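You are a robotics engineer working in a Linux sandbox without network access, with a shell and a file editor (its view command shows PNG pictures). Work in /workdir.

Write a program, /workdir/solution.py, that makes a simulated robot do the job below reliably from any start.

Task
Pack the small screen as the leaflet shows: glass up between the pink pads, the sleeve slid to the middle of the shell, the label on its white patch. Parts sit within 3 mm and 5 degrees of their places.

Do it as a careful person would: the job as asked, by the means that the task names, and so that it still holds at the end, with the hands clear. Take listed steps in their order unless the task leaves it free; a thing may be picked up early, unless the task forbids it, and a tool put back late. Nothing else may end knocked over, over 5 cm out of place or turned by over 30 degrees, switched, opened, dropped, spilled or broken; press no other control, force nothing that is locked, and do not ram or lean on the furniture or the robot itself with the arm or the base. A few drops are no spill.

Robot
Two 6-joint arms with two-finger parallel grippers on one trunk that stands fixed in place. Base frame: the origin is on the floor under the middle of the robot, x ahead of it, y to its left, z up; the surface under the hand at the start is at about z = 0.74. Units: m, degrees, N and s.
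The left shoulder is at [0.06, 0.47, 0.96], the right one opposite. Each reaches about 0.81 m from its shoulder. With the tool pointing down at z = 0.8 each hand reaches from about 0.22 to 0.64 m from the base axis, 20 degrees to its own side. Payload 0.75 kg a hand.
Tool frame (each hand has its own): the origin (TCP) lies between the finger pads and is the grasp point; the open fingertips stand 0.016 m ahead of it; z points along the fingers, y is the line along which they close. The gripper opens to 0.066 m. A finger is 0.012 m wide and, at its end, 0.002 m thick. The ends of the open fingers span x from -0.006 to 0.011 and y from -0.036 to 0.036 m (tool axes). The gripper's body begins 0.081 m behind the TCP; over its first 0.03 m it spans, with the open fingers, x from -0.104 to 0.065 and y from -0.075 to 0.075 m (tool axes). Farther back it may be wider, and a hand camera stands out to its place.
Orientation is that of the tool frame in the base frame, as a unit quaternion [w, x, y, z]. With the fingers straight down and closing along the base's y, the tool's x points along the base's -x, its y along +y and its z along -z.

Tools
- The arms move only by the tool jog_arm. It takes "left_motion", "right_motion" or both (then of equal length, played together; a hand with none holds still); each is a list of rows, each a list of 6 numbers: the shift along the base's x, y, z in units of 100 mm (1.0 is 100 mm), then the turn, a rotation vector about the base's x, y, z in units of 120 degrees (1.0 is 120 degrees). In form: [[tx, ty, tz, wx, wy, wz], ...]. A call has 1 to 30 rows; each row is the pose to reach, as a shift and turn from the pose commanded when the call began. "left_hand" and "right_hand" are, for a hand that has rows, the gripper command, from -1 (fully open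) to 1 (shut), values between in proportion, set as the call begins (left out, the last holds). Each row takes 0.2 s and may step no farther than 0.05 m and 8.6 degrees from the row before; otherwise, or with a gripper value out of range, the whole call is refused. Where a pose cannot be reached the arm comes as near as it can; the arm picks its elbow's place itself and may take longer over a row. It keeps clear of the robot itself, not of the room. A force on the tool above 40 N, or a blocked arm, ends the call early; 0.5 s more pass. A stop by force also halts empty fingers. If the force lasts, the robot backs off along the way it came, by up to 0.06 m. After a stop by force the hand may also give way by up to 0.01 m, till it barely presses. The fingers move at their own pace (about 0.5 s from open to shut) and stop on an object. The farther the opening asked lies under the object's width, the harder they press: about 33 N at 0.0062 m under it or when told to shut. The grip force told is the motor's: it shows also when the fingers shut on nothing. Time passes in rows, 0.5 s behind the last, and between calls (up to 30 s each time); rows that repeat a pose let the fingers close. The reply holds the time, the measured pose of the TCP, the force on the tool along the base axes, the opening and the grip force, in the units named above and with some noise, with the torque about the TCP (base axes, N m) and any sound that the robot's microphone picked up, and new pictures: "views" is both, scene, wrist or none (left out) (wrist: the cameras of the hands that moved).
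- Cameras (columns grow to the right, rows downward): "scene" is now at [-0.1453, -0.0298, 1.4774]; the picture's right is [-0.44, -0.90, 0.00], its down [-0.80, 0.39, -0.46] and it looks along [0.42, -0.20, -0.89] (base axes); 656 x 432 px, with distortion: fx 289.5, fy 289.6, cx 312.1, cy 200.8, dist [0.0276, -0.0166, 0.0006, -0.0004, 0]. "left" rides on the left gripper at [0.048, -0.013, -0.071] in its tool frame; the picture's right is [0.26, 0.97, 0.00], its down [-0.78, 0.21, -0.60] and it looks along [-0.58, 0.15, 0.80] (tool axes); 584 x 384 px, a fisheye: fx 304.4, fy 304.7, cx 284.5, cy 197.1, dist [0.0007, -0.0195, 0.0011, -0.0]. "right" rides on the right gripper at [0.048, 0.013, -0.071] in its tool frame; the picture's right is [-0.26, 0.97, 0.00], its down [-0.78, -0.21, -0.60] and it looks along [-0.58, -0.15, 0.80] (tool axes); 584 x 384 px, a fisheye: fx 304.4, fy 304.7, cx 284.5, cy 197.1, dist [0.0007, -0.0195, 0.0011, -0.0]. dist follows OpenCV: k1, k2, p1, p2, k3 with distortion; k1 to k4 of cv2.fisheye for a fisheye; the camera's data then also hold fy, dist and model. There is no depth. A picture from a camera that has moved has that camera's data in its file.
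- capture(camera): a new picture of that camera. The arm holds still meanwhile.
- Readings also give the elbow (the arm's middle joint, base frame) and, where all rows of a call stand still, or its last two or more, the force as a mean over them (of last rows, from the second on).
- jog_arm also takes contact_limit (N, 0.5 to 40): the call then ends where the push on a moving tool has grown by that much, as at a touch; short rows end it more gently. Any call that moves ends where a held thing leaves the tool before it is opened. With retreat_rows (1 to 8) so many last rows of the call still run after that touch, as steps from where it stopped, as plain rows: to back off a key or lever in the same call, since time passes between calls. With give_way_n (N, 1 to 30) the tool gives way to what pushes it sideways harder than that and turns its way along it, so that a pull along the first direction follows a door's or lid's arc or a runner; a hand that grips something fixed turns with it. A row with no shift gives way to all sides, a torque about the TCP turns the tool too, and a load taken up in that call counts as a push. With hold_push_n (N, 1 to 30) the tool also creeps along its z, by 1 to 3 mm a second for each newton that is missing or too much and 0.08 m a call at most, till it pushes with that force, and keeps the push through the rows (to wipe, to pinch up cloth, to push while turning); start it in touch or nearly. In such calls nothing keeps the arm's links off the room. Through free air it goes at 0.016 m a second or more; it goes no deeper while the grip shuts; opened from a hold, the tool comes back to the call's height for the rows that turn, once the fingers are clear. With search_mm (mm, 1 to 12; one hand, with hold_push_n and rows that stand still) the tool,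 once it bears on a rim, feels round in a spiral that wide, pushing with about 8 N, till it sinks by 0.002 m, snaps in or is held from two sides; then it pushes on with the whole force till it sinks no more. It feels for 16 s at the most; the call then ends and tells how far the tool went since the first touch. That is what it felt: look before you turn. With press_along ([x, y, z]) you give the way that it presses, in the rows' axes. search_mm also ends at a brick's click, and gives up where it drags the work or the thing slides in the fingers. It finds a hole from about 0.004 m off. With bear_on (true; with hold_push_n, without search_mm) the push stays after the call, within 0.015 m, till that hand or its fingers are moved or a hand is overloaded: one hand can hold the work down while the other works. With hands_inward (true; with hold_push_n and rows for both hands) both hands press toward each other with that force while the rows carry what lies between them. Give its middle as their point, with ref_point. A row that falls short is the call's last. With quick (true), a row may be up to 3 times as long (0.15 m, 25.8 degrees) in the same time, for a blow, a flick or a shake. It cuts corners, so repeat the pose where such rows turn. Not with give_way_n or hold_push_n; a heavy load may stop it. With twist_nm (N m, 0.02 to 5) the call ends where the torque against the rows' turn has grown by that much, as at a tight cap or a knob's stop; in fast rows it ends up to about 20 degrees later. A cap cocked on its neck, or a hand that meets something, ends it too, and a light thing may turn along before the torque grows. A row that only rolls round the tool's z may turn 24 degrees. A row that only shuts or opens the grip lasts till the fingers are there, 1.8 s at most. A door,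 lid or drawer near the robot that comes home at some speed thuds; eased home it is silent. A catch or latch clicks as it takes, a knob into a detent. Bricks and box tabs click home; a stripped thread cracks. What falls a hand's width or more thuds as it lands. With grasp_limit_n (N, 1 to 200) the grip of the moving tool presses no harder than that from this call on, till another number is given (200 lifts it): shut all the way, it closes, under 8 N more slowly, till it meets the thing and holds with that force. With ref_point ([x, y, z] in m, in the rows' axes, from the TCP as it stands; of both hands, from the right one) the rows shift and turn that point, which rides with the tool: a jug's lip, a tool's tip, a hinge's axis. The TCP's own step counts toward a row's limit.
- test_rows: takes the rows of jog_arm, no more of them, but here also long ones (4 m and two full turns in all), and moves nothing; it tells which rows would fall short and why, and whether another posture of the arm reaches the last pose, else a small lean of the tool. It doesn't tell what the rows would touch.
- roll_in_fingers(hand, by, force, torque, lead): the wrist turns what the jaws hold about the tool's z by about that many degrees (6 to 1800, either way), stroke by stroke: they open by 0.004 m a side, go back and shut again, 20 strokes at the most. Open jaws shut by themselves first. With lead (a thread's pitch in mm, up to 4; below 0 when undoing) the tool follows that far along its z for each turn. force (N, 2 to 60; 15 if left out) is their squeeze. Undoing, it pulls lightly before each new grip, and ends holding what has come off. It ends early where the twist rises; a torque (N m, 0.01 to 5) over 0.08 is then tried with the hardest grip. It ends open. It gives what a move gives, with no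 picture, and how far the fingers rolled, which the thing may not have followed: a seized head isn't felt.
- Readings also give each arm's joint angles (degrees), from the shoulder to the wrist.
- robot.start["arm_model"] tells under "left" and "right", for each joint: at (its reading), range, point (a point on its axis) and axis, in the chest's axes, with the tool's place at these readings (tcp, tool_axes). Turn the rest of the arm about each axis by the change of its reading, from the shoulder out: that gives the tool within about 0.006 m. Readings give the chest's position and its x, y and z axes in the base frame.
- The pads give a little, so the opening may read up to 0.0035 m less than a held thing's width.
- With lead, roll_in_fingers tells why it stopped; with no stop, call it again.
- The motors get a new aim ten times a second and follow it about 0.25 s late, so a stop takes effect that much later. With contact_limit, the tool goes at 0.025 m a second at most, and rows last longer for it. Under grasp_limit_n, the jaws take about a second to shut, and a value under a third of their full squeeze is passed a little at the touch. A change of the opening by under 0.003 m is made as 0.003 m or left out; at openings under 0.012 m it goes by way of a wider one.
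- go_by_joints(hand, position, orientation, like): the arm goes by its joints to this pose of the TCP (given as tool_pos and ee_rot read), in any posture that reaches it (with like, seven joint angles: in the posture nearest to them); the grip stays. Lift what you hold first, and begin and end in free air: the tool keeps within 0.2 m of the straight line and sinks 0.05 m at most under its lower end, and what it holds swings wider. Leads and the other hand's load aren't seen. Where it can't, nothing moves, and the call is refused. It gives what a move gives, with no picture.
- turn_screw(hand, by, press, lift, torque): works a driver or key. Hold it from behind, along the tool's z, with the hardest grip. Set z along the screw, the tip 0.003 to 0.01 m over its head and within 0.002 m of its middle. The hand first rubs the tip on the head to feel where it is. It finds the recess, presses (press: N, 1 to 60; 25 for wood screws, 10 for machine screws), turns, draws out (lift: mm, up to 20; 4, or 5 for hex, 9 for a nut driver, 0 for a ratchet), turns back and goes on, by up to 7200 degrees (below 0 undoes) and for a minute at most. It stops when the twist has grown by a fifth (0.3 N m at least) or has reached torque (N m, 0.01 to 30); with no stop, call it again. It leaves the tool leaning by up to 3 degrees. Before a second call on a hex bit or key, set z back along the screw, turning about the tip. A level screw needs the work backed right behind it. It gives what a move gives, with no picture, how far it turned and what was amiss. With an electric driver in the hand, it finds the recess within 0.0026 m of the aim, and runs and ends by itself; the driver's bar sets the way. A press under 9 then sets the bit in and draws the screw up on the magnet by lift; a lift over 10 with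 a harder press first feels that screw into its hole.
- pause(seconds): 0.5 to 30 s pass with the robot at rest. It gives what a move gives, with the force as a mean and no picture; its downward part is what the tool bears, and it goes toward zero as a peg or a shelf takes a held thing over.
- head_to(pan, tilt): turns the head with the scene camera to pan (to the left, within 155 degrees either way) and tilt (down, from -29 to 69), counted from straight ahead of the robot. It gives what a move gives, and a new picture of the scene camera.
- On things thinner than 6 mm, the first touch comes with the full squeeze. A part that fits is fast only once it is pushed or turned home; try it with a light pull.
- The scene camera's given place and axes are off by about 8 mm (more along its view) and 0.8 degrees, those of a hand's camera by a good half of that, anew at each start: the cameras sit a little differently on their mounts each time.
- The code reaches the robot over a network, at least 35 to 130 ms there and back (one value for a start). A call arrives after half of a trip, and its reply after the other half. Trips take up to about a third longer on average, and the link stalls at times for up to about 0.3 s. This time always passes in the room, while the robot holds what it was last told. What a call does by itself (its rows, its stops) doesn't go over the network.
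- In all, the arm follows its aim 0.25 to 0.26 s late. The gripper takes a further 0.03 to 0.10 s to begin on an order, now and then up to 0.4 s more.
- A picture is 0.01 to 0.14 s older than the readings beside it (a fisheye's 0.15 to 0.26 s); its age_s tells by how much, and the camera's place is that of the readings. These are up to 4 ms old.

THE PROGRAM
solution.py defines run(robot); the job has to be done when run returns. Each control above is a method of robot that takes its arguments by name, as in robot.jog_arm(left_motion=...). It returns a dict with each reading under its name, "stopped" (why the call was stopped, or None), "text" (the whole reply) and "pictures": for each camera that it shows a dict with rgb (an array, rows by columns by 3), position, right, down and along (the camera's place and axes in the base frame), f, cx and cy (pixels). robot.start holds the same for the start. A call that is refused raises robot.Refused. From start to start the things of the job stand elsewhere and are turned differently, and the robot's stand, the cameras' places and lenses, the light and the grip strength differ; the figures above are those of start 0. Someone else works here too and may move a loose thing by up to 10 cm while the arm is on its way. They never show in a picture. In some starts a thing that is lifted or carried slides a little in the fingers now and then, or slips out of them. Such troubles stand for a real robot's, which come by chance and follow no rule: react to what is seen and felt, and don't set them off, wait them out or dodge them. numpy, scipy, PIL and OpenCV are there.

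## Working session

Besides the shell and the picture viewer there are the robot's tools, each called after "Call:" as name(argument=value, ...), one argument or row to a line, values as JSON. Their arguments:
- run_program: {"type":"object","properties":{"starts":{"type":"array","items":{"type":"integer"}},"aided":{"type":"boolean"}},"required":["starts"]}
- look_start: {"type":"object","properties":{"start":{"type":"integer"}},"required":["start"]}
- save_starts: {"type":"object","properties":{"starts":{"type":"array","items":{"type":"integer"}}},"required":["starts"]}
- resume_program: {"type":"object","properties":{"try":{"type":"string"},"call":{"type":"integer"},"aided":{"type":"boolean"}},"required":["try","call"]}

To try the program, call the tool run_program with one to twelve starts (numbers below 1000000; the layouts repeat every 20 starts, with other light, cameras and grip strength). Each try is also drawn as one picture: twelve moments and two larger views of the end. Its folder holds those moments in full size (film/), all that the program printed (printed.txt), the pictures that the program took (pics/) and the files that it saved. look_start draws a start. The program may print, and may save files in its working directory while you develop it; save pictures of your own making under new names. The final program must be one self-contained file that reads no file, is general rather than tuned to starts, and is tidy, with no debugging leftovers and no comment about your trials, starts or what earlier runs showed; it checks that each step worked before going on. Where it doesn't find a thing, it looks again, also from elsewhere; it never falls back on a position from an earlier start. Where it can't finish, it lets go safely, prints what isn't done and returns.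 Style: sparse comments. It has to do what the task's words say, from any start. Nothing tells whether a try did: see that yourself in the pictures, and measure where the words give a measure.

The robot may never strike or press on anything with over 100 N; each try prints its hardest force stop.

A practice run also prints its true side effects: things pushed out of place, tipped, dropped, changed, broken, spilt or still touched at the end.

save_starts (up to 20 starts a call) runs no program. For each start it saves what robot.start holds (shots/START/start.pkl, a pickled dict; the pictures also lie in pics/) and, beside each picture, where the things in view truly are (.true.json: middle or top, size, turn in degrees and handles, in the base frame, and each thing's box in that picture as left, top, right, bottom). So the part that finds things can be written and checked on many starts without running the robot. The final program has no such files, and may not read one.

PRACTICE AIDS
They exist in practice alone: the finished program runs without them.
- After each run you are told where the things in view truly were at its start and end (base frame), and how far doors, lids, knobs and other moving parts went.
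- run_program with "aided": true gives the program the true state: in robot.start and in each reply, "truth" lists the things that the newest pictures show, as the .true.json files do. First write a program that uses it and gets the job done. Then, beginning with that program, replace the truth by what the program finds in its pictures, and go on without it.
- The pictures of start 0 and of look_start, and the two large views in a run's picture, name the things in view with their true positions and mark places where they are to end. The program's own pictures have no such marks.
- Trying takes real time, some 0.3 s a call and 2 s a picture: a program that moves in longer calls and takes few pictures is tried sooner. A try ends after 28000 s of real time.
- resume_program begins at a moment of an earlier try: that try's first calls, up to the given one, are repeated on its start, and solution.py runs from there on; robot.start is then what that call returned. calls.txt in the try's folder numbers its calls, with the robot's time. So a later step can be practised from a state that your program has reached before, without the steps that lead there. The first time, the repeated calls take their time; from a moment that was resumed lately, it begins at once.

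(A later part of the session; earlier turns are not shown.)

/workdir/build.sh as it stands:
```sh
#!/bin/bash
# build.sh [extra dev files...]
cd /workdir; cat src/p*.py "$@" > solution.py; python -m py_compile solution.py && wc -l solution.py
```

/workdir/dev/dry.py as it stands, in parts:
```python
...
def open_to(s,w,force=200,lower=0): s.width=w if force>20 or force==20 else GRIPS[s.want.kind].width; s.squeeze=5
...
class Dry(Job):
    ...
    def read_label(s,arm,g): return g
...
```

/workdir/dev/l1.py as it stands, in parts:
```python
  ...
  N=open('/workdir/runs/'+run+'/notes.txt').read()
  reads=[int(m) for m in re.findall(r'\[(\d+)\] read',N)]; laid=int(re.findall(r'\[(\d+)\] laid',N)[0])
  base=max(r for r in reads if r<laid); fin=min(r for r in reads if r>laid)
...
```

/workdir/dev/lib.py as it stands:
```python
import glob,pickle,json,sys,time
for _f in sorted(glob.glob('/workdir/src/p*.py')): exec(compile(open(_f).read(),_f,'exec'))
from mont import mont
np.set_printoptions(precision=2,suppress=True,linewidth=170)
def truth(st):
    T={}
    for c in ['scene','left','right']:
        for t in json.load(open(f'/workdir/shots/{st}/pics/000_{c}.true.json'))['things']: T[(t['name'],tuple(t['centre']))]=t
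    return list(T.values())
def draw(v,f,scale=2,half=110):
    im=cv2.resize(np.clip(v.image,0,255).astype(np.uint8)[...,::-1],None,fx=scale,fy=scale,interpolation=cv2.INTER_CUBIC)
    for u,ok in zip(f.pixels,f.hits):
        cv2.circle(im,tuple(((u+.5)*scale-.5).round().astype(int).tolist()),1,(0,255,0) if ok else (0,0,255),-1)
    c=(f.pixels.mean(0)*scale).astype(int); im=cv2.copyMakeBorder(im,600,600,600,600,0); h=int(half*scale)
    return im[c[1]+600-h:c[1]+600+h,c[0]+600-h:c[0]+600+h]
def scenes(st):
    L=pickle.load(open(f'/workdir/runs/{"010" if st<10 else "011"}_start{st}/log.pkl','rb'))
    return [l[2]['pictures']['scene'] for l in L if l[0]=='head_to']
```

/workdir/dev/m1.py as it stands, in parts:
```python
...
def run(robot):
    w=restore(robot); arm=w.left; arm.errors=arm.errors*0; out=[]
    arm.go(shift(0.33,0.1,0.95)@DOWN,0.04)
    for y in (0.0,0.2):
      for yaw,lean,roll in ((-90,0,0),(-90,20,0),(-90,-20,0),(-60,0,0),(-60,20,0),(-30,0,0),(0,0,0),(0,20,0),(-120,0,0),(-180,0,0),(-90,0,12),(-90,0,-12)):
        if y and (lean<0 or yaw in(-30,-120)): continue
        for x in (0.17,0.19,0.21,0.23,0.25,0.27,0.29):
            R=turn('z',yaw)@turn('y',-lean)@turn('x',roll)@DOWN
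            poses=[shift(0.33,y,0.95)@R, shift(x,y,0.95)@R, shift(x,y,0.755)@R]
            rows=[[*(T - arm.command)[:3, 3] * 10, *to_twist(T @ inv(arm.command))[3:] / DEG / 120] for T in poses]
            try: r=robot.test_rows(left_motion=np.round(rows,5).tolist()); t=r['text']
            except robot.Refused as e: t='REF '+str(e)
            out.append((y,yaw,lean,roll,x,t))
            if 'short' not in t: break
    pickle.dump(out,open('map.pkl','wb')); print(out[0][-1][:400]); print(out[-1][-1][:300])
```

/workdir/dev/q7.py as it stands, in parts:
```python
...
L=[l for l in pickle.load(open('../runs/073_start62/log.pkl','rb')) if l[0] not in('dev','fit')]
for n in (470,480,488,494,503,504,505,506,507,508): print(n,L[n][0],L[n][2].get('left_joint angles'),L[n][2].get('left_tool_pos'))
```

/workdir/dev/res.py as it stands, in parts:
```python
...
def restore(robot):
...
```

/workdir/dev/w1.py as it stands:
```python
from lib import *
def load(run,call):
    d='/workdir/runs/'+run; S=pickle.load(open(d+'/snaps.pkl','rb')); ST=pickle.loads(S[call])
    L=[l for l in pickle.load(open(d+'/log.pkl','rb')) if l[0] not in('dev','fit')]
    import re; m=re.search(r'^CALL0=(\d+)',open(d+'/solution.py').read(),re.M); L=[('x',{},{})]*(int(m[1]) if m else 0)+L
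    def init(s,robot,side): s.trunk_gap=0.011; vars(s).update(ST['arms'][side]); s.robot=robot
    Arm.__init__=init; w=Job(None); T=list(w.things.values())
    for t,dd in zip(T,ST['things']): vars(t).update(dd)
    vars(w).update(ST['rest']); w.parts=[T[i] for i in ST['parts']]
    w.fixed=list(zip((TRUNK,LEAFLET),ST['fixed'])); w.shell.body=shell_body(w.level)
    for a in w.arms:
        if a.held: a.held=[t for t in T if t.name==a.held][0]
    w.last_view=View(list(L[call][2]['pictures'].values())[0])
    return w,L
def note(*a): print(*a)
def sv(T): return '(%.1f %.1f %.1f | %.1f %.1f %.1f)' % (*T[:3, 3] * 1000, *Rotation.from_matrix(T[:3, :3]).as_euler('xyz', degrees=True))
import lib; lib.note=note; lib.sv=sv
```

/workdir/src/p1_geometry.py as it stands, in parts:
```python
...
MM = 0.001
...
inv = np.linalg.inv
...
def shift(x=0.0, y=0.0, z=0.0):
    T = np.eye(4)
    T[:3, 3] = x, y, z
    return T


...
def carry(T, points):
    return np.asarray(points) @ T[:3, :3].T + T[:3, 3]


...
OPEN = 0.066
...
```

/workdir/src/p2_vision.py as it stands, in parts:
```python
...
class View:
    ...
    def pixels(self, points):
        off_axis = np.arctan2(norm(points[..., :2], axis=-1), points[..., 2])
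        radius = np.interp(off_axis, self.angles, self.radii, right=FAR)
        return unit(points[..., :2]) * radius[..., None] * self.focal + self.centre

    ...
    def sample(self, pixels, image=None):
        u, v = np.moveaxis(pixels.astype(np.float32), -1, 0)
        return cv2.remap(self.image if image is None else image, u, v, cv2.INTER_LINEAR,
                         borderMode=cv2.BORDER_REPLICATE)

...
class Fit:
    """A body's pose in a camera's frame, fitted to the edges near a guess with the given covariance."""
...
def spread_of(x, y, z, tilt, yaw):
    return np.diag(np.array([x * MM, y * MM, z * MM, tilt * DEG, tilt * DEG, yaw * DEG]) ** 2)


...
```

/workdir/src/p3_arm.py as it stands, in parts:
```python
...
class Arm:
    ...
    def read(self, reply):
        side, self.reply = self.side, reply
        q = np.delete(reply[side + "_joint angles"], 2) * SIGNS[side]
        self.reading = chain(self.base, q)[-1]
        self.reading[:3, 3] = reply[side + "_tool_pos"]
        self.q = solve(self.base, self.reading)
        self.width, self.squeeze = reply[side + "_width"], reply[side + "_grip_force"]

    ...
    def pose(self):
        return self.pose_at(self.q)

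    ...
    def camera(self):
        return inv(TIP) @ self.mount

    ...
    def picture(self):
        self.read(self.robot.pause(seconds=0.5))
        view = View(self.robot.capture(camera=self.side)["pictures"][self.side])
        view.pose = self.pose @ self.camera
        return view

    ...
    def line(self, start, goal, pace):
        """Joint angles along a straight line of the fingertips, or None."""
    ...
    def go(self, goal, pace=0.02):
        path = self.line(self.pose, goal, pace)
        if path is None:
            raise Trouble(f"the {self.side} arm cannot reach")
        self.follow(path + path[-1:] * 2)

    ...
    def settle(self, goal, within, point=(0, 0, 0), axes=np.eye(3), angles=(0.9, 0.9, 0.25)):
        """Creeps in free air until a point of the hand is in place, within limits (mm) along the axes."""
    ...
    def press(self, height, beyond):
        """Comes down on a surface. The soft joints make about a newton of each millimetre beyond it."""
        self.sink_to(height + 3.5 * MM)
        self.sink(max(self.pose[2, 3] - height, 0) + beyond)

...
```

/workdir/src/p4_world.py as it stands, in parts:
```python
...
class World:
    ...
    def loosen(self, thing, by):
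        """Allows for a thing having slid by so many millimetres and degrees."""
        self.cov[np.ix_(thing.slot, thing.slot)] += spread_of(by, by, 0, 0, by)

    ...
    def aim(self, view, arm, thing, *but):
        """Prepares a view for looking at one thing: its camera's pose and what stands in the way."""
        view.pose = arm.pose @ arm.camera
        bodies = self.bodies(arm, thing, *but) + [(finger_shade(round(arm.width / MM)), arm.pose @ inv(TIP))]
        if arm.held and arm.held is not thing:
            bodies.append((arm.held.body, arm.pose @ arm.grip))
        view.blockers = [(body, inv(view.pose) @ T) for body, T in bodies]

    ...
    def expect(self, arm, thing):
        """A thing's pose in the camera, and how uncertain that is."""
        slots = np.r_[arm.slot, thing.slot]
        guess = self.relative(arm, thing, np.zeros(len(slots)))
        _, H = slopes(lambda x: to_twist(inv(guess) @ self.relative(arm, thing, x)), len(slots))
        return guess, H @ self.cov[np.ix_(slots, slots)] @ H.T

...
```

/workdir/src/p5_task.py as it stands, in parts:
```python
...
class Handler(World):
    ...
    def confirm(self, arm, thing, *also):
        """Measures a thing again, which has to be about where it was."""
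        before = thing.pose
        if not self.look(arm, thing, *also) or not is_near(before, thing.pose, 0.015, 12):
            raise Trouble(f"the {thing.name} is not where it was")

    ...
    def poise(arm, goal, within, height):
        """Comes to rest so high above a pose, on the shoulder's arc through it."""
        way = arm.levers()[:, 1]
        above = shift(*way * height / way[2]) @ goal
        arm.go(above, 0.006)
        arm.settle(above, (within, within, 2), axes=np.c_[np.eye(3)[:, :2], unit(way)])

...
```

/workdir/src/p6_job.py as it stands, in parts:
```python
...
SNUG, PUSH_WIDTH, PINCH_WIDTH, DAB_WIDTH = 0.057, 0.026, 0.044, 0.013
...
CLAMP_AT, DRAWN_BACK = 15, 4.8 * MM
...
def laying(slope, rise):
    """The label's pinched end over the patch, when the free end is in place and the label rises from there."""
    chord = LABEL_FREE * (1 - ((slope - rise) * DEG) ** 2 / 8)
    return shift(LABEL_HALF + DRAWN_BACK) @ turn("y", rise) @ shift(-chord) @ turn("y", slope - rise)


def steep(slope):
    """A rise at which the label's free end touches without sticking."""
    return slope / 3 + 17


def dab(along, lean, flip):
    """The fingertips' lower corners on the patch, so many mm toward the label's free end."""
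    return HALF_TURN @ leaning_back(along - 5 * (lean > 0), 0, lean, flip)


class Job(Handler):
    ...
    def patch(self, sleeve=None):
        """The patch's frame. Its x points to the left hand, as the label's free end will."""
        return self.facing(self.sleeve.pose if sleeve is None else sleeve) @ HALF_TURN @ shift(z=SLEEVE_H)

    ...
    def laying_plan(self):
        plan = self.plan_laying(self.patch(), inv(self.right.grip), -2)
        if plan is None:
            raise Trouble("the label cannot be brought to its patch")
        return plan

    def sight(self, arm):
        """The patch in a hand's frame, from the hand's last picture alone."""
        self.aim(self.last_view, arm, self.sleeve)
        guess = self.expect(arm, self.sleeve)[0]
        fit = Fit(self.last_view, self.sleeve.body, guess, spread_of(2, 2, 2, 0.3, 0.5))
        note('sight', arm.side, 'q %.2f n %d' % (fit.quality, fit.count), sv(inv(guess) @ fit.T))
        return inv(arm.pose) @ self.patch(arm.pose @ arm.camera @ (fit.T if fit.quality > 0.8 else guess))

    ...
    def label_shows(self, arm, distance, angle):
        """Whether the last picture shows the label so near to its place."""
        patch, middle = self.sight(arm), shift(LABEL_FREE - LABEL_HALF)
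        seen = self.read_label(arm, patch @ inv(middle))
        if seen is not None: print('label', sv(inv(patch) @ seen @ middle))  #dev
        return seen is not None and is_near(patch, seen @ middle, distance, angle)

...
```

View /workdir/v/a.png

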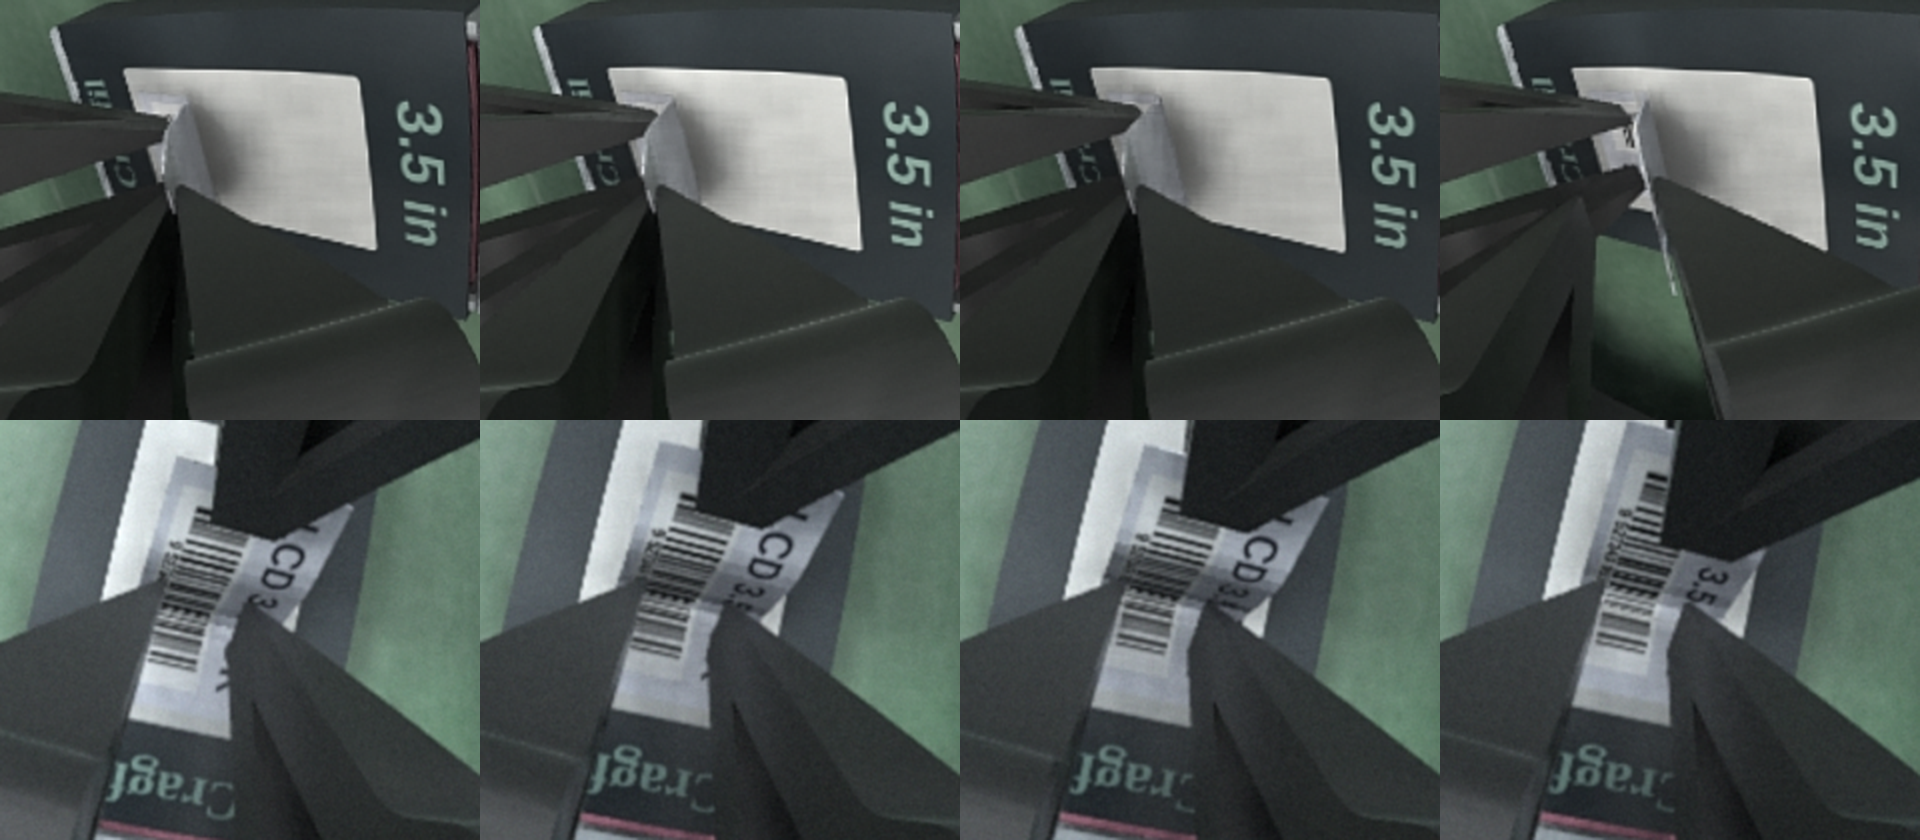

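```bash
cd /workdir/dev; cat > q8.py <<'E'
from w1 import *
import sys,re
for run in sys.argv[1:]:
    N=open('../runs/%s/notes.txt'%run).read()
    n1=int(re.findall(r'\[(\d+)\] tacked',N)[-1]); n0=max(int(x) for x in re.findall(r'\[(\d+)\] read ',N) if int(x)<n1)
    w,L=load(run,n0); left,right=w.left,w.right
    lay=re.findall(r'\] lay (\d+) \((\d+), (\d+)\)',N)[-1]; slope=int(lay[0]); lean=(int(lay[1]),int(lay[2]))
    ref=None; rows=[]
    for n in range(n0+1,n1+3):
        r=L[n][2]
        if 'left_tool_pos' not in r: continue
        left.read(r); right.read(r)
        rows.append((n,'L' if 'left_motion' in L[n][1] else 'R',(inv(w.patch())@right.pose@right.grip)[:3,3]*1000,(inv(w.patch())@left.pose)[:3,3]*1000-(w.patch()@np.eye(4))[:3,3]*0))
    ref=[r for r in rows if r[0]==n1][0][2]; cl=dab(CLAMP_AT,*lean)[:3,3]*1000
    print(run,slope,lean,[l for l in open('../runs/%s/printed.txt'%run) if l.startswith('label')][:1])
    for n,s,a,b in rows: print('  ',n,s,'right',np.round(a-ref,1),'left',np.round(b-cl,1))
E
OMP_NUM_THREADS=1 python q8.py 073_start61 073_start71 073_start68 073_start63 073_start67
```

```text
073_start61 55 (35, 180) ['label (-4.0 0.5 -0.0 | -0.0 0.0 -0.0)\n']
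   396 L right [ 7.9  0.4 19.1] left [24.1  1.8 47.4]
   397 R right [-1.2  1.1  0.1] left [24.1  1.6 47.8]
   398 R right [-1.3  1.2 -0.1] left [24.1  1.6 47.9]
   399 L right [-1.7  1.4 -0.3] left [-3.1 -1.7 11.6]
   400 L right [-1.7  1.  -0.1] left [-3.7 -2.2 11.3]
   401 L right [-1.9  1.1 -0.3] left [-1.5 -0.4  7.5]
   402 R right [-0.6 -1.3  0.6] left [-1.1 -0.2  6.9]
   403 R right [-0.4 -1.8  0.7] left [-1.2  0.   6.8]
   404 R right [-1.8  0.9 -0.2] left [-1.1  0.1  6.6]
   405 R right [-2.3  1.4 -0.9] left [-1.1  0.2  6.4]
   406 R right [-1.9  0.8 -0.3] left [-1.1  0.3  6.3]
   407 R right [-0.6  0.   0.1] left [-0.8  0.3  6.1]
   408 L right [-0.4 -0.1  0.1] left [-1.3  0.6  6.2]
   409 L right [-0.2 -0.2  0.2] left [-1.7  0.6  5.6]
   410 L right [-0.1 -0.2  0.2] left [-1.2  0.6  3.5]
   411 L right [0. 0. 0.] left [-1.2  0.4  1.4]
   412 R right [ 0.8 -0.5  0.7] left [-1.   0.4  0.8]
   413 L right [ 0.7 -0.3  0.7] left [-1.8  0.3  0.8]
073_start71 40 (35, 0) ['label (-2.5 0.3 -0.0 | 0.0 0.0 1.0)\n']
   590 L right [ 2.3 -0.5 14.9] left [25.9  1.2 46.4]
   591 R right [ 0.6  2.1 -0. ] left [25.9  1.2 46.5]
   592 L right [ 0.7  1.4 -0.1] left [-1.4  0.6  8.5]
   593 L right [ 0.6  1.1 -0.1] left [-1.6 -0.2  8.7]
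   594 L right [ 0.5  1.  -0.1] left [-1.7 -0.2  8.4]
   595 L right [0.1 0.5 0.1] left [-2.6 -0.1  8.7]
   596 L right [0.  0.4 0.1] left [-2.3  0.9  8.2]
   597 L right [-0.   0.2  0.1] left [-1.7  0.7  6. ]
   598 L right [0.  0.1 0.1] left [-0.9  0.3  3.3]
   599 L right [0. 0. 0.] left [-1.   1.2  2. ]
   600 R right [0.3 0.4 0. ] left [-1.   1.   1.1]
   601 L right [0.2 0.5 0.1] left [-1.2  1.1  0.7]
073_start68 40 (35, 0) ['label (-2.0 0.5 -0.0 | -0.0 0.0 -0.0)\n']
   366 L right [ 4.9 -0.5 15.2] left [24.  -0.4 48. ]
   367 R right [ 2.  -0.3  2.3] left [23.9 -0.6 48.2]
   368 L right [ 1.3 -0.4  1.6] left [-3.9 -0.7 11.6]
   369 L right [1. 0. 1.] left [-2.8 -0.4  9.2]
   370 L right [1.  0.1 0.9] left [-2.4  0.9  8.7]
   371 L right [0.5 0.1 0.6] left [-1.9  0.4  5.9]
   372 L right [ 0.5 -0.   0.4] left [-1.9  0.4  4.9]
   373 L right [0.4 0.1 0.2] left [-1.5  0.7  2.8]
   374 L right [0. 0. 0.] left [-1.7  0.6  1.4]
   375 R right [-0.5 -0.2 -0.3] left [-1.7  0.6  1.1]
   376 L right [-0.6 -0.4 -0.3] left [-3.1  0.5  0.7]
073_start63 40 (35, 0) ['label (-0.5 1.0 0.0 | -0.0 0.0 -0.0)\n']
   402 L right [ 4.2 -2.4 16.8] left [26.   0.6 44.1]
   403 R right [ 1.7 -1.2  2.2] left [25.7  0.6 44.4]
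   404 L right [ 1.6 -0.6  1.7] left [-3.4 -0.9 10.4]
   405 L right [ 1.5 -0.6  1.6] left [-3.6  0.1 10. ]
   406 L right [ 1.5 -0.5  1.4] left [-2.4 -0.1  8.6]
   407 L right [ 1.2 -0.3  1.2] left [-1.6 -0.3  5.6]
   408 L right [ 0.7 -0.4  0.7] left [-1.3 -0.1  4.2]
   409 L right [ 0.5 -0.3  0.6] left [-1.3 -0.1  4. ]
   410 L right [0. 0. 0.] left [-1.9 -0.3  1.5]
   411 R right [-1.1 -1.4  0.2] left [-2.2 -0.3  1.4]
   412 L right [-1.  -1.5  0.2] left [-3.   0.1  1.3]
073_start67 45 (35, 0) ['label (-0.0 0.0 -0.0 | 0.0 0.0 -0.0)\n']
   441 L right [ 3.2 -1.3 16.8] left [27.3  0.9 44.8]
   442 R right [-0.2 -1.9  2.1] left [27.4  0.8 44.9]
   443 L right [-1.  -1.3  1.6] left [-2.5 -1.9 11.2]
   444 L right [-1.5 -1.6  1.1] left [-3.  -1.9 10.2]
   445 L right [-1.3 -1.8  0.7] left [-3.6 -1.5  9.9]
   446 L right [-1.4 -1.6  0.5] left [-2.1 -0.4  7.9]
   447 R right [-1.5 -2.5  0.2] left [-1.4  0.1  7.3]
   448 R right [-0.8 -2.1  0.3] left [-1.2  0.6  7. ]
   449 R right [-0.8 -1.4 -0.1] left [-1.2  1.2  6.6]
   450 L right [-0.6 -1.1  0. ] left [-0.3  1.1  4.8]
   451 L right [-0.4 -1.   0.1] left [0.3 1.2 3.1]
   452 L right [0. 0. 0.] left [-0.1  2.   1.6]
   453 R right [ 0.4 -0.2  1.2] left [-0.2  1.7  1.1]
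   454 L right [ 0.3 -0.3  1.3] left [-0.6  1.7  0.9]
```

```bash
cd /workdir; sed -n 1,140p src/p2_vision.py; cat dev/hook.py | head -120
```

```text
# ---------------------------------------------------------------- pictures

# A view's fourth channel tells how green a pixel is, and is blind to the step from pink to grey.
LIGHT, MAGENTA, RED, BLUE, GREEN = np.array([[1 / 3, 1 / 3, 1 / 3, 0], [0.5, -1, 0.5, 0], [1, -1, 0, 0], [-1, 0, 1, 0],
                                             [0, 0, 0, 1]])
# For the colours inside and outside an edge: the channel that falls across it, and the least fall.
EDGES = {(GREY, GROUND): (-GREEN, 3.5), (PINK, GROUND): (RED, 12), (DARK, GROUND): (-LIGHT, 10),
         (BLACK, GROUND): (-LIGHT, 5), (NAVY, GROUND): (-LIGHT, 5), (NAVY, BLACK): (BLUE, 3.5),
         (WHITE, DARK): (LIGHT, 25), (LINER, DARK): (LIGHT, 25), (WHITE, GROUND): (LIGHT, 15),
         (WHITE, LINER): (BLUE, 9)}


def ramp(x, low, high):
    return np.clip((x - low) / (high - low), 0, 1)


class View:
    """A picture, its lens, and its camera's pose in the base frame."""

    def __init__(self, picture):
        rgb = cv2.GaussianBlur(np.asarray(picture["rgb"], np.float32), (0, 0), 0.7)
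        green = np.maximum(-(rgb @ MAGENTA[:3]), 0) * 150 / (rgb.mean(-1) + 40)
        self.image = np.dstack([rgb, green]).astype(np.float32)
        self.focal = np.array([picture["f"], picture.get("fy", picture["f"])])
        self.centre = np.array([picture["cx"], picture["cy"]])
        self.fisheye = picture.get("model") == "fisheye"
        self.angles = np.linspace(0, 1.5 if self.fisheye else 1.02, 1500)
        r = self.angles if self.fisheye else np.tan(self.angles)
        terms = list(picture.get("dist", []))[:4 if self.fisheye else 2]
        self.radii = r * (1 + sum(k * r ** (2 * i + 2) for i, k in enumerate(terms)))
        u, _, vt = np.linalg.svd(np.c_[picture["right"], picture["down"], picture["along"]])
        self.pose = shift(*picture["position"])
        self.pose[:3, :3] = u @ vt
        self.blockers = []
        self._colours = None

    def pixels(self, points):
        off_axis = np.arctan2(norm(points[..., :2], axis=-1), points[..., 2])
        radius = np.interp(off_axis, self.angles, self.radii, right=FAR)
        return unit(points[..., :2]) * radius[..., None] * self.focal + self.centre

    def rays(self, pixels):
        plane = (pixels - self.centre) / self.focal
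        off_axis = np.interp(norm(plane, axis=-1), self.radii, self.angles)[..., None]
        return np.concatenate([unit(plane) * np.sin(off_axis), np.cos(off_axis)], -1)

    def within(self, pixels, margin=4):
        height, width = self.image.shape[:2]
        inside = (pixels > margin).all(-1) & (pixels < [width - 1 - margin, height - 1 - margin]).all(-1)
        return inside & (norm(pixels - self.centre, axis=-1) < 285) if self.fisheye else inside

    def sample(self, pixels, image=None):
        u, v = np.moveaxis(pixels.astype(np.float32), -1, 0)
        return cv2.remap(self.image if image is None else image, u, v, cv2.INTER_LINEAR,
                         borderMode=cv2.BORDER_REPLICATE)

    def sees(self, points):
        """Which points (camera frame) lie in the picture with no known body before them."""
        seen = self.within(self.pixels(points))
        for body, T in self.blockers:
            seen[seen] = body.cast(T, unit(points[seen]))[0] > norm(points[seen], axis=-1) - MM
        return seen

    def colour(self, name):
        """How well each pixel fits a colour, judged against the green of the table."""
        if self._colours is None:
            logs = np.log(self.image + 8)
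            green, lit = -(logs @ MAGENTA), self.image[..., 1] > 45
            level = np.percentile(cv2.blur(green, (7, 7))[lit], 96) if lit.any() else 0.2
            table = lit & (cv2.blur(green, (7, 7)) > 0.65 * level)
            base = np.median(logs[table], 0) if table.any() else np.log([100, 125, 110, 30])
            logs = logs - base
            light, red = logs @ LIGHT, logs @ RED
            grey = logs @ MAGENTA / max(-(base @ MAGENTA), 0.1)
            yellow = -(logs @ BLUE)
            pink = ramp(red, 0.25, 0.42) * ramp(grey, 1.2, 1.7) * ramp(yellow, 0.9, 0.7) * ramp(light, -0.6, -0.4)
            table = ramp(grey, 0.6, 0.35) * ramp(light, -0.9, -0.6) * ramp(yellow, 0.3, 0.2)
            bright = ramp(light, 0.1, 0.3) * (1 - pink)
            self._colours = {
                "pink": pink, "table": table, "bright": bright,
                "dark": ramp(light, 0.1, -0.1) * (1 - table) * (1 - pink),
                "black": ramp(light, -0.65, -1.0),
                "navy": ramp(-yellow, 0.08, 0.2) * ramp(light, -0.2, -0.5),
                "grey": ramp(grey, 0.4, 0.65) * ramp(light, -0.35, -0.1) * (1 - pink)}
            self._colours = {k: v.astype(np.float32) for k, v in self._colours.items()}
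        return self._colours[name]

    def flatten(self, T, xs, ys):
        """The brightness of a plane at T (camera frame), between limits in mm, at two pixels a millimetre."""
        grid = np.stack(np.meshgrid(np.arange(*xs, 0.5), np.arange(*ys, 0.5), [0], indexing="ij"), -1)[:, :, 0] * MM
        light = (self.sample(self.pixels(carry(T, grid))) @ LIGHT).astype(np.float32)
        return cv2.GaussianBlur(light, (0, 0), 1.2) - cv2.GaussianBlur(light, (0, 0), 8)

    def share(self, name, points):
        """The share of the visible points (camera frame) that show a colour, and how many are visible."""
        points = points[self.sees(points)]
        if not len(points):
            return 0.0, 0
        return float(self.sample(self.pixels(points)[None], self.colour(name)).mean()), len(points)


def find_edges(view, pixels, normals, channels, least, reach):
    """Where the channels fall most along the normals, within reach pixels, and whether they fall enough."""
    steps = np.arange(-reach - 2, reach + 2.01, 0.5)
    across = pixels[:, None] + steps[:, None] * normals[:, None]
    along = (normals[:, ::-1] * [-1, 1])[:, None]
    profile = sum(view.sample(across + k * along) for k in (-1, 0, 1)) / 3
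    change = profile[:, :-6] - profile[:, 6:]
    fall = np.einsum("nsc,nc->ns", change, channels)
    peak = (fall[:, 1:-1] >= fall[:, 2:]) & (fall[:, 1:-1] > fall[:, :-2])
    k = (fall[:, 1:-1] * peak * np.exp(-0.5 * (steps[4:-4] / reach) ** 2)).argmax(1)
    rows = np.arange(len(k))
    found = peak[rows, k] & (fall[rows, k + 1] > least)
    # Hue is blurred in these pictures, so the exact place comes from the whole change of colour.
    steep = np.einsum("nsc,nc->ns", profile[:, :-2] - profile[:, 2:], change[rows, k + 1])
    k = k + 1 + steep[rows[:, None], k[:, None] + np.arange(1, 6)].argmax(1)
    before, at, after = steep[rows, k - 1], steep[rows, k], steep[rows, k + 1]
    offset = steps[k + 1] + np.clip(0.25 * (before - after) / np.minimum(before - 2 * at + after, -1e-6), -0.3, 0.3)
    return pixels + np.where(found, offset, 0)[:, None] * normals, found


def outline(view, body, T):
    """The body's visible colour edges: points, pixels, outward normals, channels and least falls."""
    seen = carry(T, body.points)
    pixels, depth = view.pixels(seen), norm(seen, axis=1)
    normals = unit(view.pixels(carry(T, body.points + 0.1 * MM * body.tangents)) - pixels)[:, ::-1] * [-1, 1]
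    keep = view.within(pixels) & (body.cast(T, unit(seen))[0] > depth - MM)
    points, pixels, normals, depth = body.points[keep], pixels[keep], normals[keep], depth[keep]
    far_a, a, b, far_b = (body.cast(T, view.rays(pixels + k * normals))[1] for k in (-1.5, -0.15, 0.15, 1.5))
    pairs = list(zip(np.maximum(a, b), np.minimum(a, b)))
    keep = (far_a == a) & (far_b == b) & np.array([pair in EDGES for pair in pairs], bool)
    for other, there in view.blockers:
        for k in (-3, 3):
            behind = other.cast(there, view.rays(pixels + k * normals))[0]
            keep &= behind > np.where(np.maximum(a, b) == GREY, FAR - 1, depth - MM)
    normals = np.where((a < b)[:, None], -normals, normals)
    rules = [EDGES[pair] for pair, kept in zip(pairs, keep) if kept]
    return (points[keep], pixels[keep], normals[keep],


import pickle, time, traceback, os
LOG = []; FITS = []; REPLAY = globals().get('REPLAY')
class Rec:
    def __init__(s, r):
        s.r = r; s.start = r.start; s.Refused = r.Refused; s.n = globals().get("CALL0", 0); LOG.append(('start', {}, r.start))
    def __getattr__(s, n):
        def f(**k):
            o = getattr(s.r, n)(**k); s.n += 1; LOG.append((n, k, o)); return o
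        return f
def note(*a):
    with open('notes.txt', 'a') as f: print('[%d]' % REC.n, *a, file=f)
def sv(T): return '(%.1f %.1f %.1f | %.1f %.1f %.1f)' % (*T[:3, 3] * 1000, *Rotation.from_matrix(T[:3, :3]).as_euler('xyz', degrees=True))
_fit = Fit.__init__
def _fit2(s, view, body, guess, *a, **k):
    _fit(s, view, body, guess, *a, **k)
    if hasattr(s, 'pixels'): FITS.append((REC.n, s.pixels, s.hits, s.good))
    World.lastfit = s
Fit.__init__ = _fit2
_absorb = World.absorb
def _absorb2(s, arm, thing, fit, *a, **k):
    before = thing.pose; cam = arm.pose @ arm.camera; m = cam @ fit.T @ from_twist(fit.rest)
    ok = _absorb(s, arm, thing, fit, *a, **k)
    LOG.append(('fit', dict(side=arm.side, name=thing.name, T=fit.T, n=REC.n, ok=ok, q=arm.q, cam=arm.camera, width=arm.width, pose=thing.pose), None))
    note('   ', arm.side[0], thing.name.ljust(10), 'q %.2f n %3d d %3.0f chi %5.1f' % (fit.quality, fit.count, norm(fit.T[:3, 3]) * 1000, s.surprise), 'inn', sv(inv(before) @ m), sv(thing.pose) if ok else 'REJECTED')
    return ok
World.absorb = _absorb2
_tl = World.track_load
def _tl2(s, view, holder):
    g = holder.grip; ok = _tl(s, view, holder); f = World.lastfit
    note('    load', holder.held.name, 'q %.2f n %d' % (f.quality, f.count), 'inn', sv(inv(g) @ holder.grip), 'grip', sv(inv(holder.grip)) if ok else 'FAILED')
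    return ok
World.track_load = _tl2
_settle = Arm.settle
def _settle2(s, goal, *a, **k):
    n = REC.n; ok = _settle(s, goal, *a, **k)
    note('    settle', s.side[0], REC.n - n, 'off', sv(inv(goal) @ s.pose))
    return ok
Arm.settle = _settle2
_sink = Arm.sink_to
def _sink2(s, h):
    n = REC.n; p = s.pose; _sink(s, h)
    note('    sink', s.side[0], REC.n - n, 'off %.1f' % ((s.pose[2, 3] - h) * 1000), 'moved', sv(inv(p) @ s.pose))
Arm.sink_to = _sink2
_open = Arm.open_to
def _open2(s, width, *a, **k):
    p = s.pose; _open(s, width, *a, **k)
    note('    open', s.side[0], '%.1f -> %.1f f %.1f' % (width * 1000, s.width * 1000, s.squeeze), 'moved', (s.pose - p)[:3, 3] * 1000)
Arm.open_to = _open2
_look = World.look
def _look2(s, arm, *wanted):
    ok = _look(s, arm, *wanted)
    cam = arm.pose @ arm.camera
    LOG.append(('dev', dict(kind='look', n=REC.n, side=arm.side, width=arm.width, cam=cam, tip=arm.pose, wanted=[t.name for t in wanted], poses={t.name: t.pose for t in s.lying()}), None))
    note('look', arm.side, [t.name for t in wanted], 'ok' if ok else 'MISSING q %.2f n %d' % (World.lastfit.quality, World.lastfit.count), sv(arm.pose), 'dq', arm.errors[:6], 'z %.1f' % (arm.errors[6] * 1000))
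    return ok
World.look = _look2
_run = run
def run(robot):
    global REC
    np.set_printoptions(precision=2, suppress=True, linewidth=170)
    REC = Rec(robot)
    try: _run(REC)
    except Exception: note(traceback.format_exc()); print(traceback.format_exc()[-700:])
    finally: pickle.dump(LOG, open('log.pkl', 'wb')); pickle.dump(FITS, open('fits.pkl', 'wb'))
_refine = World.refine
def _refine2(s, arm, thing):
    ok = _refine(s, arm, thing)
    if not ok: note('    refine failed q %.2f n %d' % (World.lastfit.quality, World.lastfit.count))
    return ok
World.refine = _refine2
def snapshot(w):
    arms={a.side:{k:(v.name if k=='held' and v else v) for k,v in vars(a).items() if k not in('robot','reply')} for a in w.arms}
    things=[{k:v for k,v in vars(t).items() if k not in('kind','body')} for t in w.things.values()]
    rest={k:v for k,v in vars(w).items() if isinstance(v,(np.ndarray,float,int,bool,np.floating)) or v is None}
    return pickle.dumps(dict(arms=arms,things=things,rest=rest,fixed=[T for b,T in w.fixed],parts=[list(w.things.values()).index(p) for p in w.parts]))
SNAPS={}
_look3=World.look
def _look4(s,arm,*wanted):
    ok=_look3(s,arm,*wanted); SNAPS[REC.n]=snapshot(s); return ok
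World.look=_look4
_run3=run
def run(robot):
    try: _run3(robot)
    finally: pickle.dump(SNAPS,open('snaps.pkl','wb'))
```

```bash
cd /workdir/dev; cat > y13.py <<'E'
TILES=[]
def tr(w,tag):
    left=w.left; v=w.picture(left); w.aim(v,left,w.sleeve,w.label)
    guess=w.expect(left,w.sleeve)[0]
    fit=Fit(v,w.sleeve.body,guess,spread_of(2,2,2,0.3,0.5))
    P=inv(left.pose@left.camera)@w.patch(left.pose@left.camera@(fit.T if fit.quality>0.7 else guess))
    grid=np.stack(np.meshgrid(np.arange(-5,36,1/8),np.arange(-20,20,1/8),[0],indexing='ij'),-1)[:,:,0]*MM
    im=np.clip(v.sample(v.pixels(carry(P,grid)))[...,:3],0,255).astype(np.uint8).copy()
    for x in (25,28.9): cv2.line(im,(0,int((x+5)*8)),(25,int((x+5)*8)),(255,0,0),1); cv2.line(im,(295,int((x+5)*8)),(320,int((x+5)*8)),(255,0,0),1)
    cv2.putText(im,tag,(2,14),0,0.5,(255,255,0),1); TILES.append(im)
    print(tag,'q %.2f'%fit.quality,'right',np.round((inv(w.bed)@w.right.pose@w.right.grip)[:3,3]*1000,1),'left',np.round((inv(w.patch())@left.pose)[:3,3]*1000,1))
    cv2.imwrite('tiles.png',np.hstack(TILES)[...,::-1])
def run(robot):
    w=restore(robot); left,right=w.left,w.right; self=w
    w.picture(right); from_right=w.sight(right); w.picture(left)
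    across = w.sight(left) @ inv(from_right)
    seen = w.read_label(left, across @ right.grip)
    right.grip, w.bed = inv(across) @ seen, right.pose @ from_right
    (slope, lean) = self.laying_plan()
    goal, clamp = self.bed @ laying(slope, steep(slope)) @ inv(right.grip), self.patch() @ dab(CLAMP_AT, *lean)
    left.open_to(DAB_WIDTH)
    right.go(shift(z=0.001) @ goal, 0.005)
    tr(w,'right down')
    self.poise(left, clamp, 1, 8 * MM)
    tr(w,'left poised')
    right.read(left.reply)
    right.settle(goal, (0.7, 0.7, 1.5), carry(right.grip, [0.02, 0, 0]), self.bed[:3, :3], (1, 1, 1))
    tr(w,'settled')
    left.press(clamp[2, 3], 4 * MM)
    tr(w,'pressed')
    right.read(left.reply)
    right.open_to(DAB_WIDTH)
    tr(w,'released')
    left.press(clamp[2, 3], 3 * MM)
    right.go(shift(*carry(self.bed, [-0.035, 0, 0.008]) - self.bed[:3, 3]) @ right.pose, 0.003)
    tr(w,'withdrawn')
    right.held=None
    left.go(shift(z=0.045) @ self.patch() @ dab(40, *lean), 0.01)
    left.open_to(OPEN)
    self.loosen(self.sleeve, 3)
    self.confirm(left, self.sleeve)
    self.label_shows(left, 8 * MM, 10)
E
python res.py 073_start61 395 y13.py
```

```text
2056 solution.py
```

Call:
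resume_program(
  try="073_start61",
  call=395,
)

```text
start 61: the program ran to its end; ended at 704 s after 44 calls; force stops 0; side effects: none; picture: runs/075_start61/film.png
truly, at the start (base frame, m): moulded screen shell middle [0.25, -0.128, 0.747], turned 9.0 degrees; foam pad middle [0.385, 0.027, 0.756], turned 21.0 degrees; small phone screen middle [0.351, 0.116, 0.756], turned 21.0 degrees; foam pad middle [0.316, 0.204, 0.756], turned 21.0 degrees; card sleeve middle [0.394, -0.143, 0.749], turned 5.0 degrees; sleeve label middle [0.437, -0.359, 0.785], turned -2.0 degrees; label block middle [0.464, -0.36, 0.762], turned -92.0 degrees; ribbed pad rest middle [0.351, 0.116, 0.747], turned -69.0 degrees; sleeve leaflet middle [0.615, 0.01, 0.873], turned -92.0 degrees
truly, at the end (base frame, m): moulded screen shell middle [0.259, -0.158, 0.748], turned -89.0 degrees; foam pad middle [0.259, -0.158, 0.752], turned -89.0 degrees; card sleeve middle [0.26, -0.159, 0.749], turned -89.0 degrees; sleeve label middle [0.258, -0.159, 0.757], turned 91.0 degrees; ribbed pad rest middle [0.351, 0.116, 0.747], turned -69.0 degrees; label block middle [0.466, -0.36, 0.762], turned -92.0 degrees; sleeve leaflet middle [0.615, 0.01, 0.873], turned -92.0 degrees
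right down q 0.93 right [ 0.1  1.9 20.8] left [33.8  1.7 50.1]
left poised q 0.92 right [-1.1  2.  19.2] left [ 7.3 -0.7 11.2]
settled q 0.76 right [-0.3  0.8 20.5] left [ 8.4 -0.7  9.5]
pressed q 0.71 right [-0.2  1.3 20.4] left [ 8.4 -0.5  3.8]
released q 0.78 right [ 0.5  1.4 21.1] left [ 8.3 -0.9  3.2]
withdrawn q 0.63 right [-34.4   2.1  28.5] left [ 7.6 -1.   2.9]
label (0.0 1.0 0.0 | -0.0 0.0 -0.0)
```

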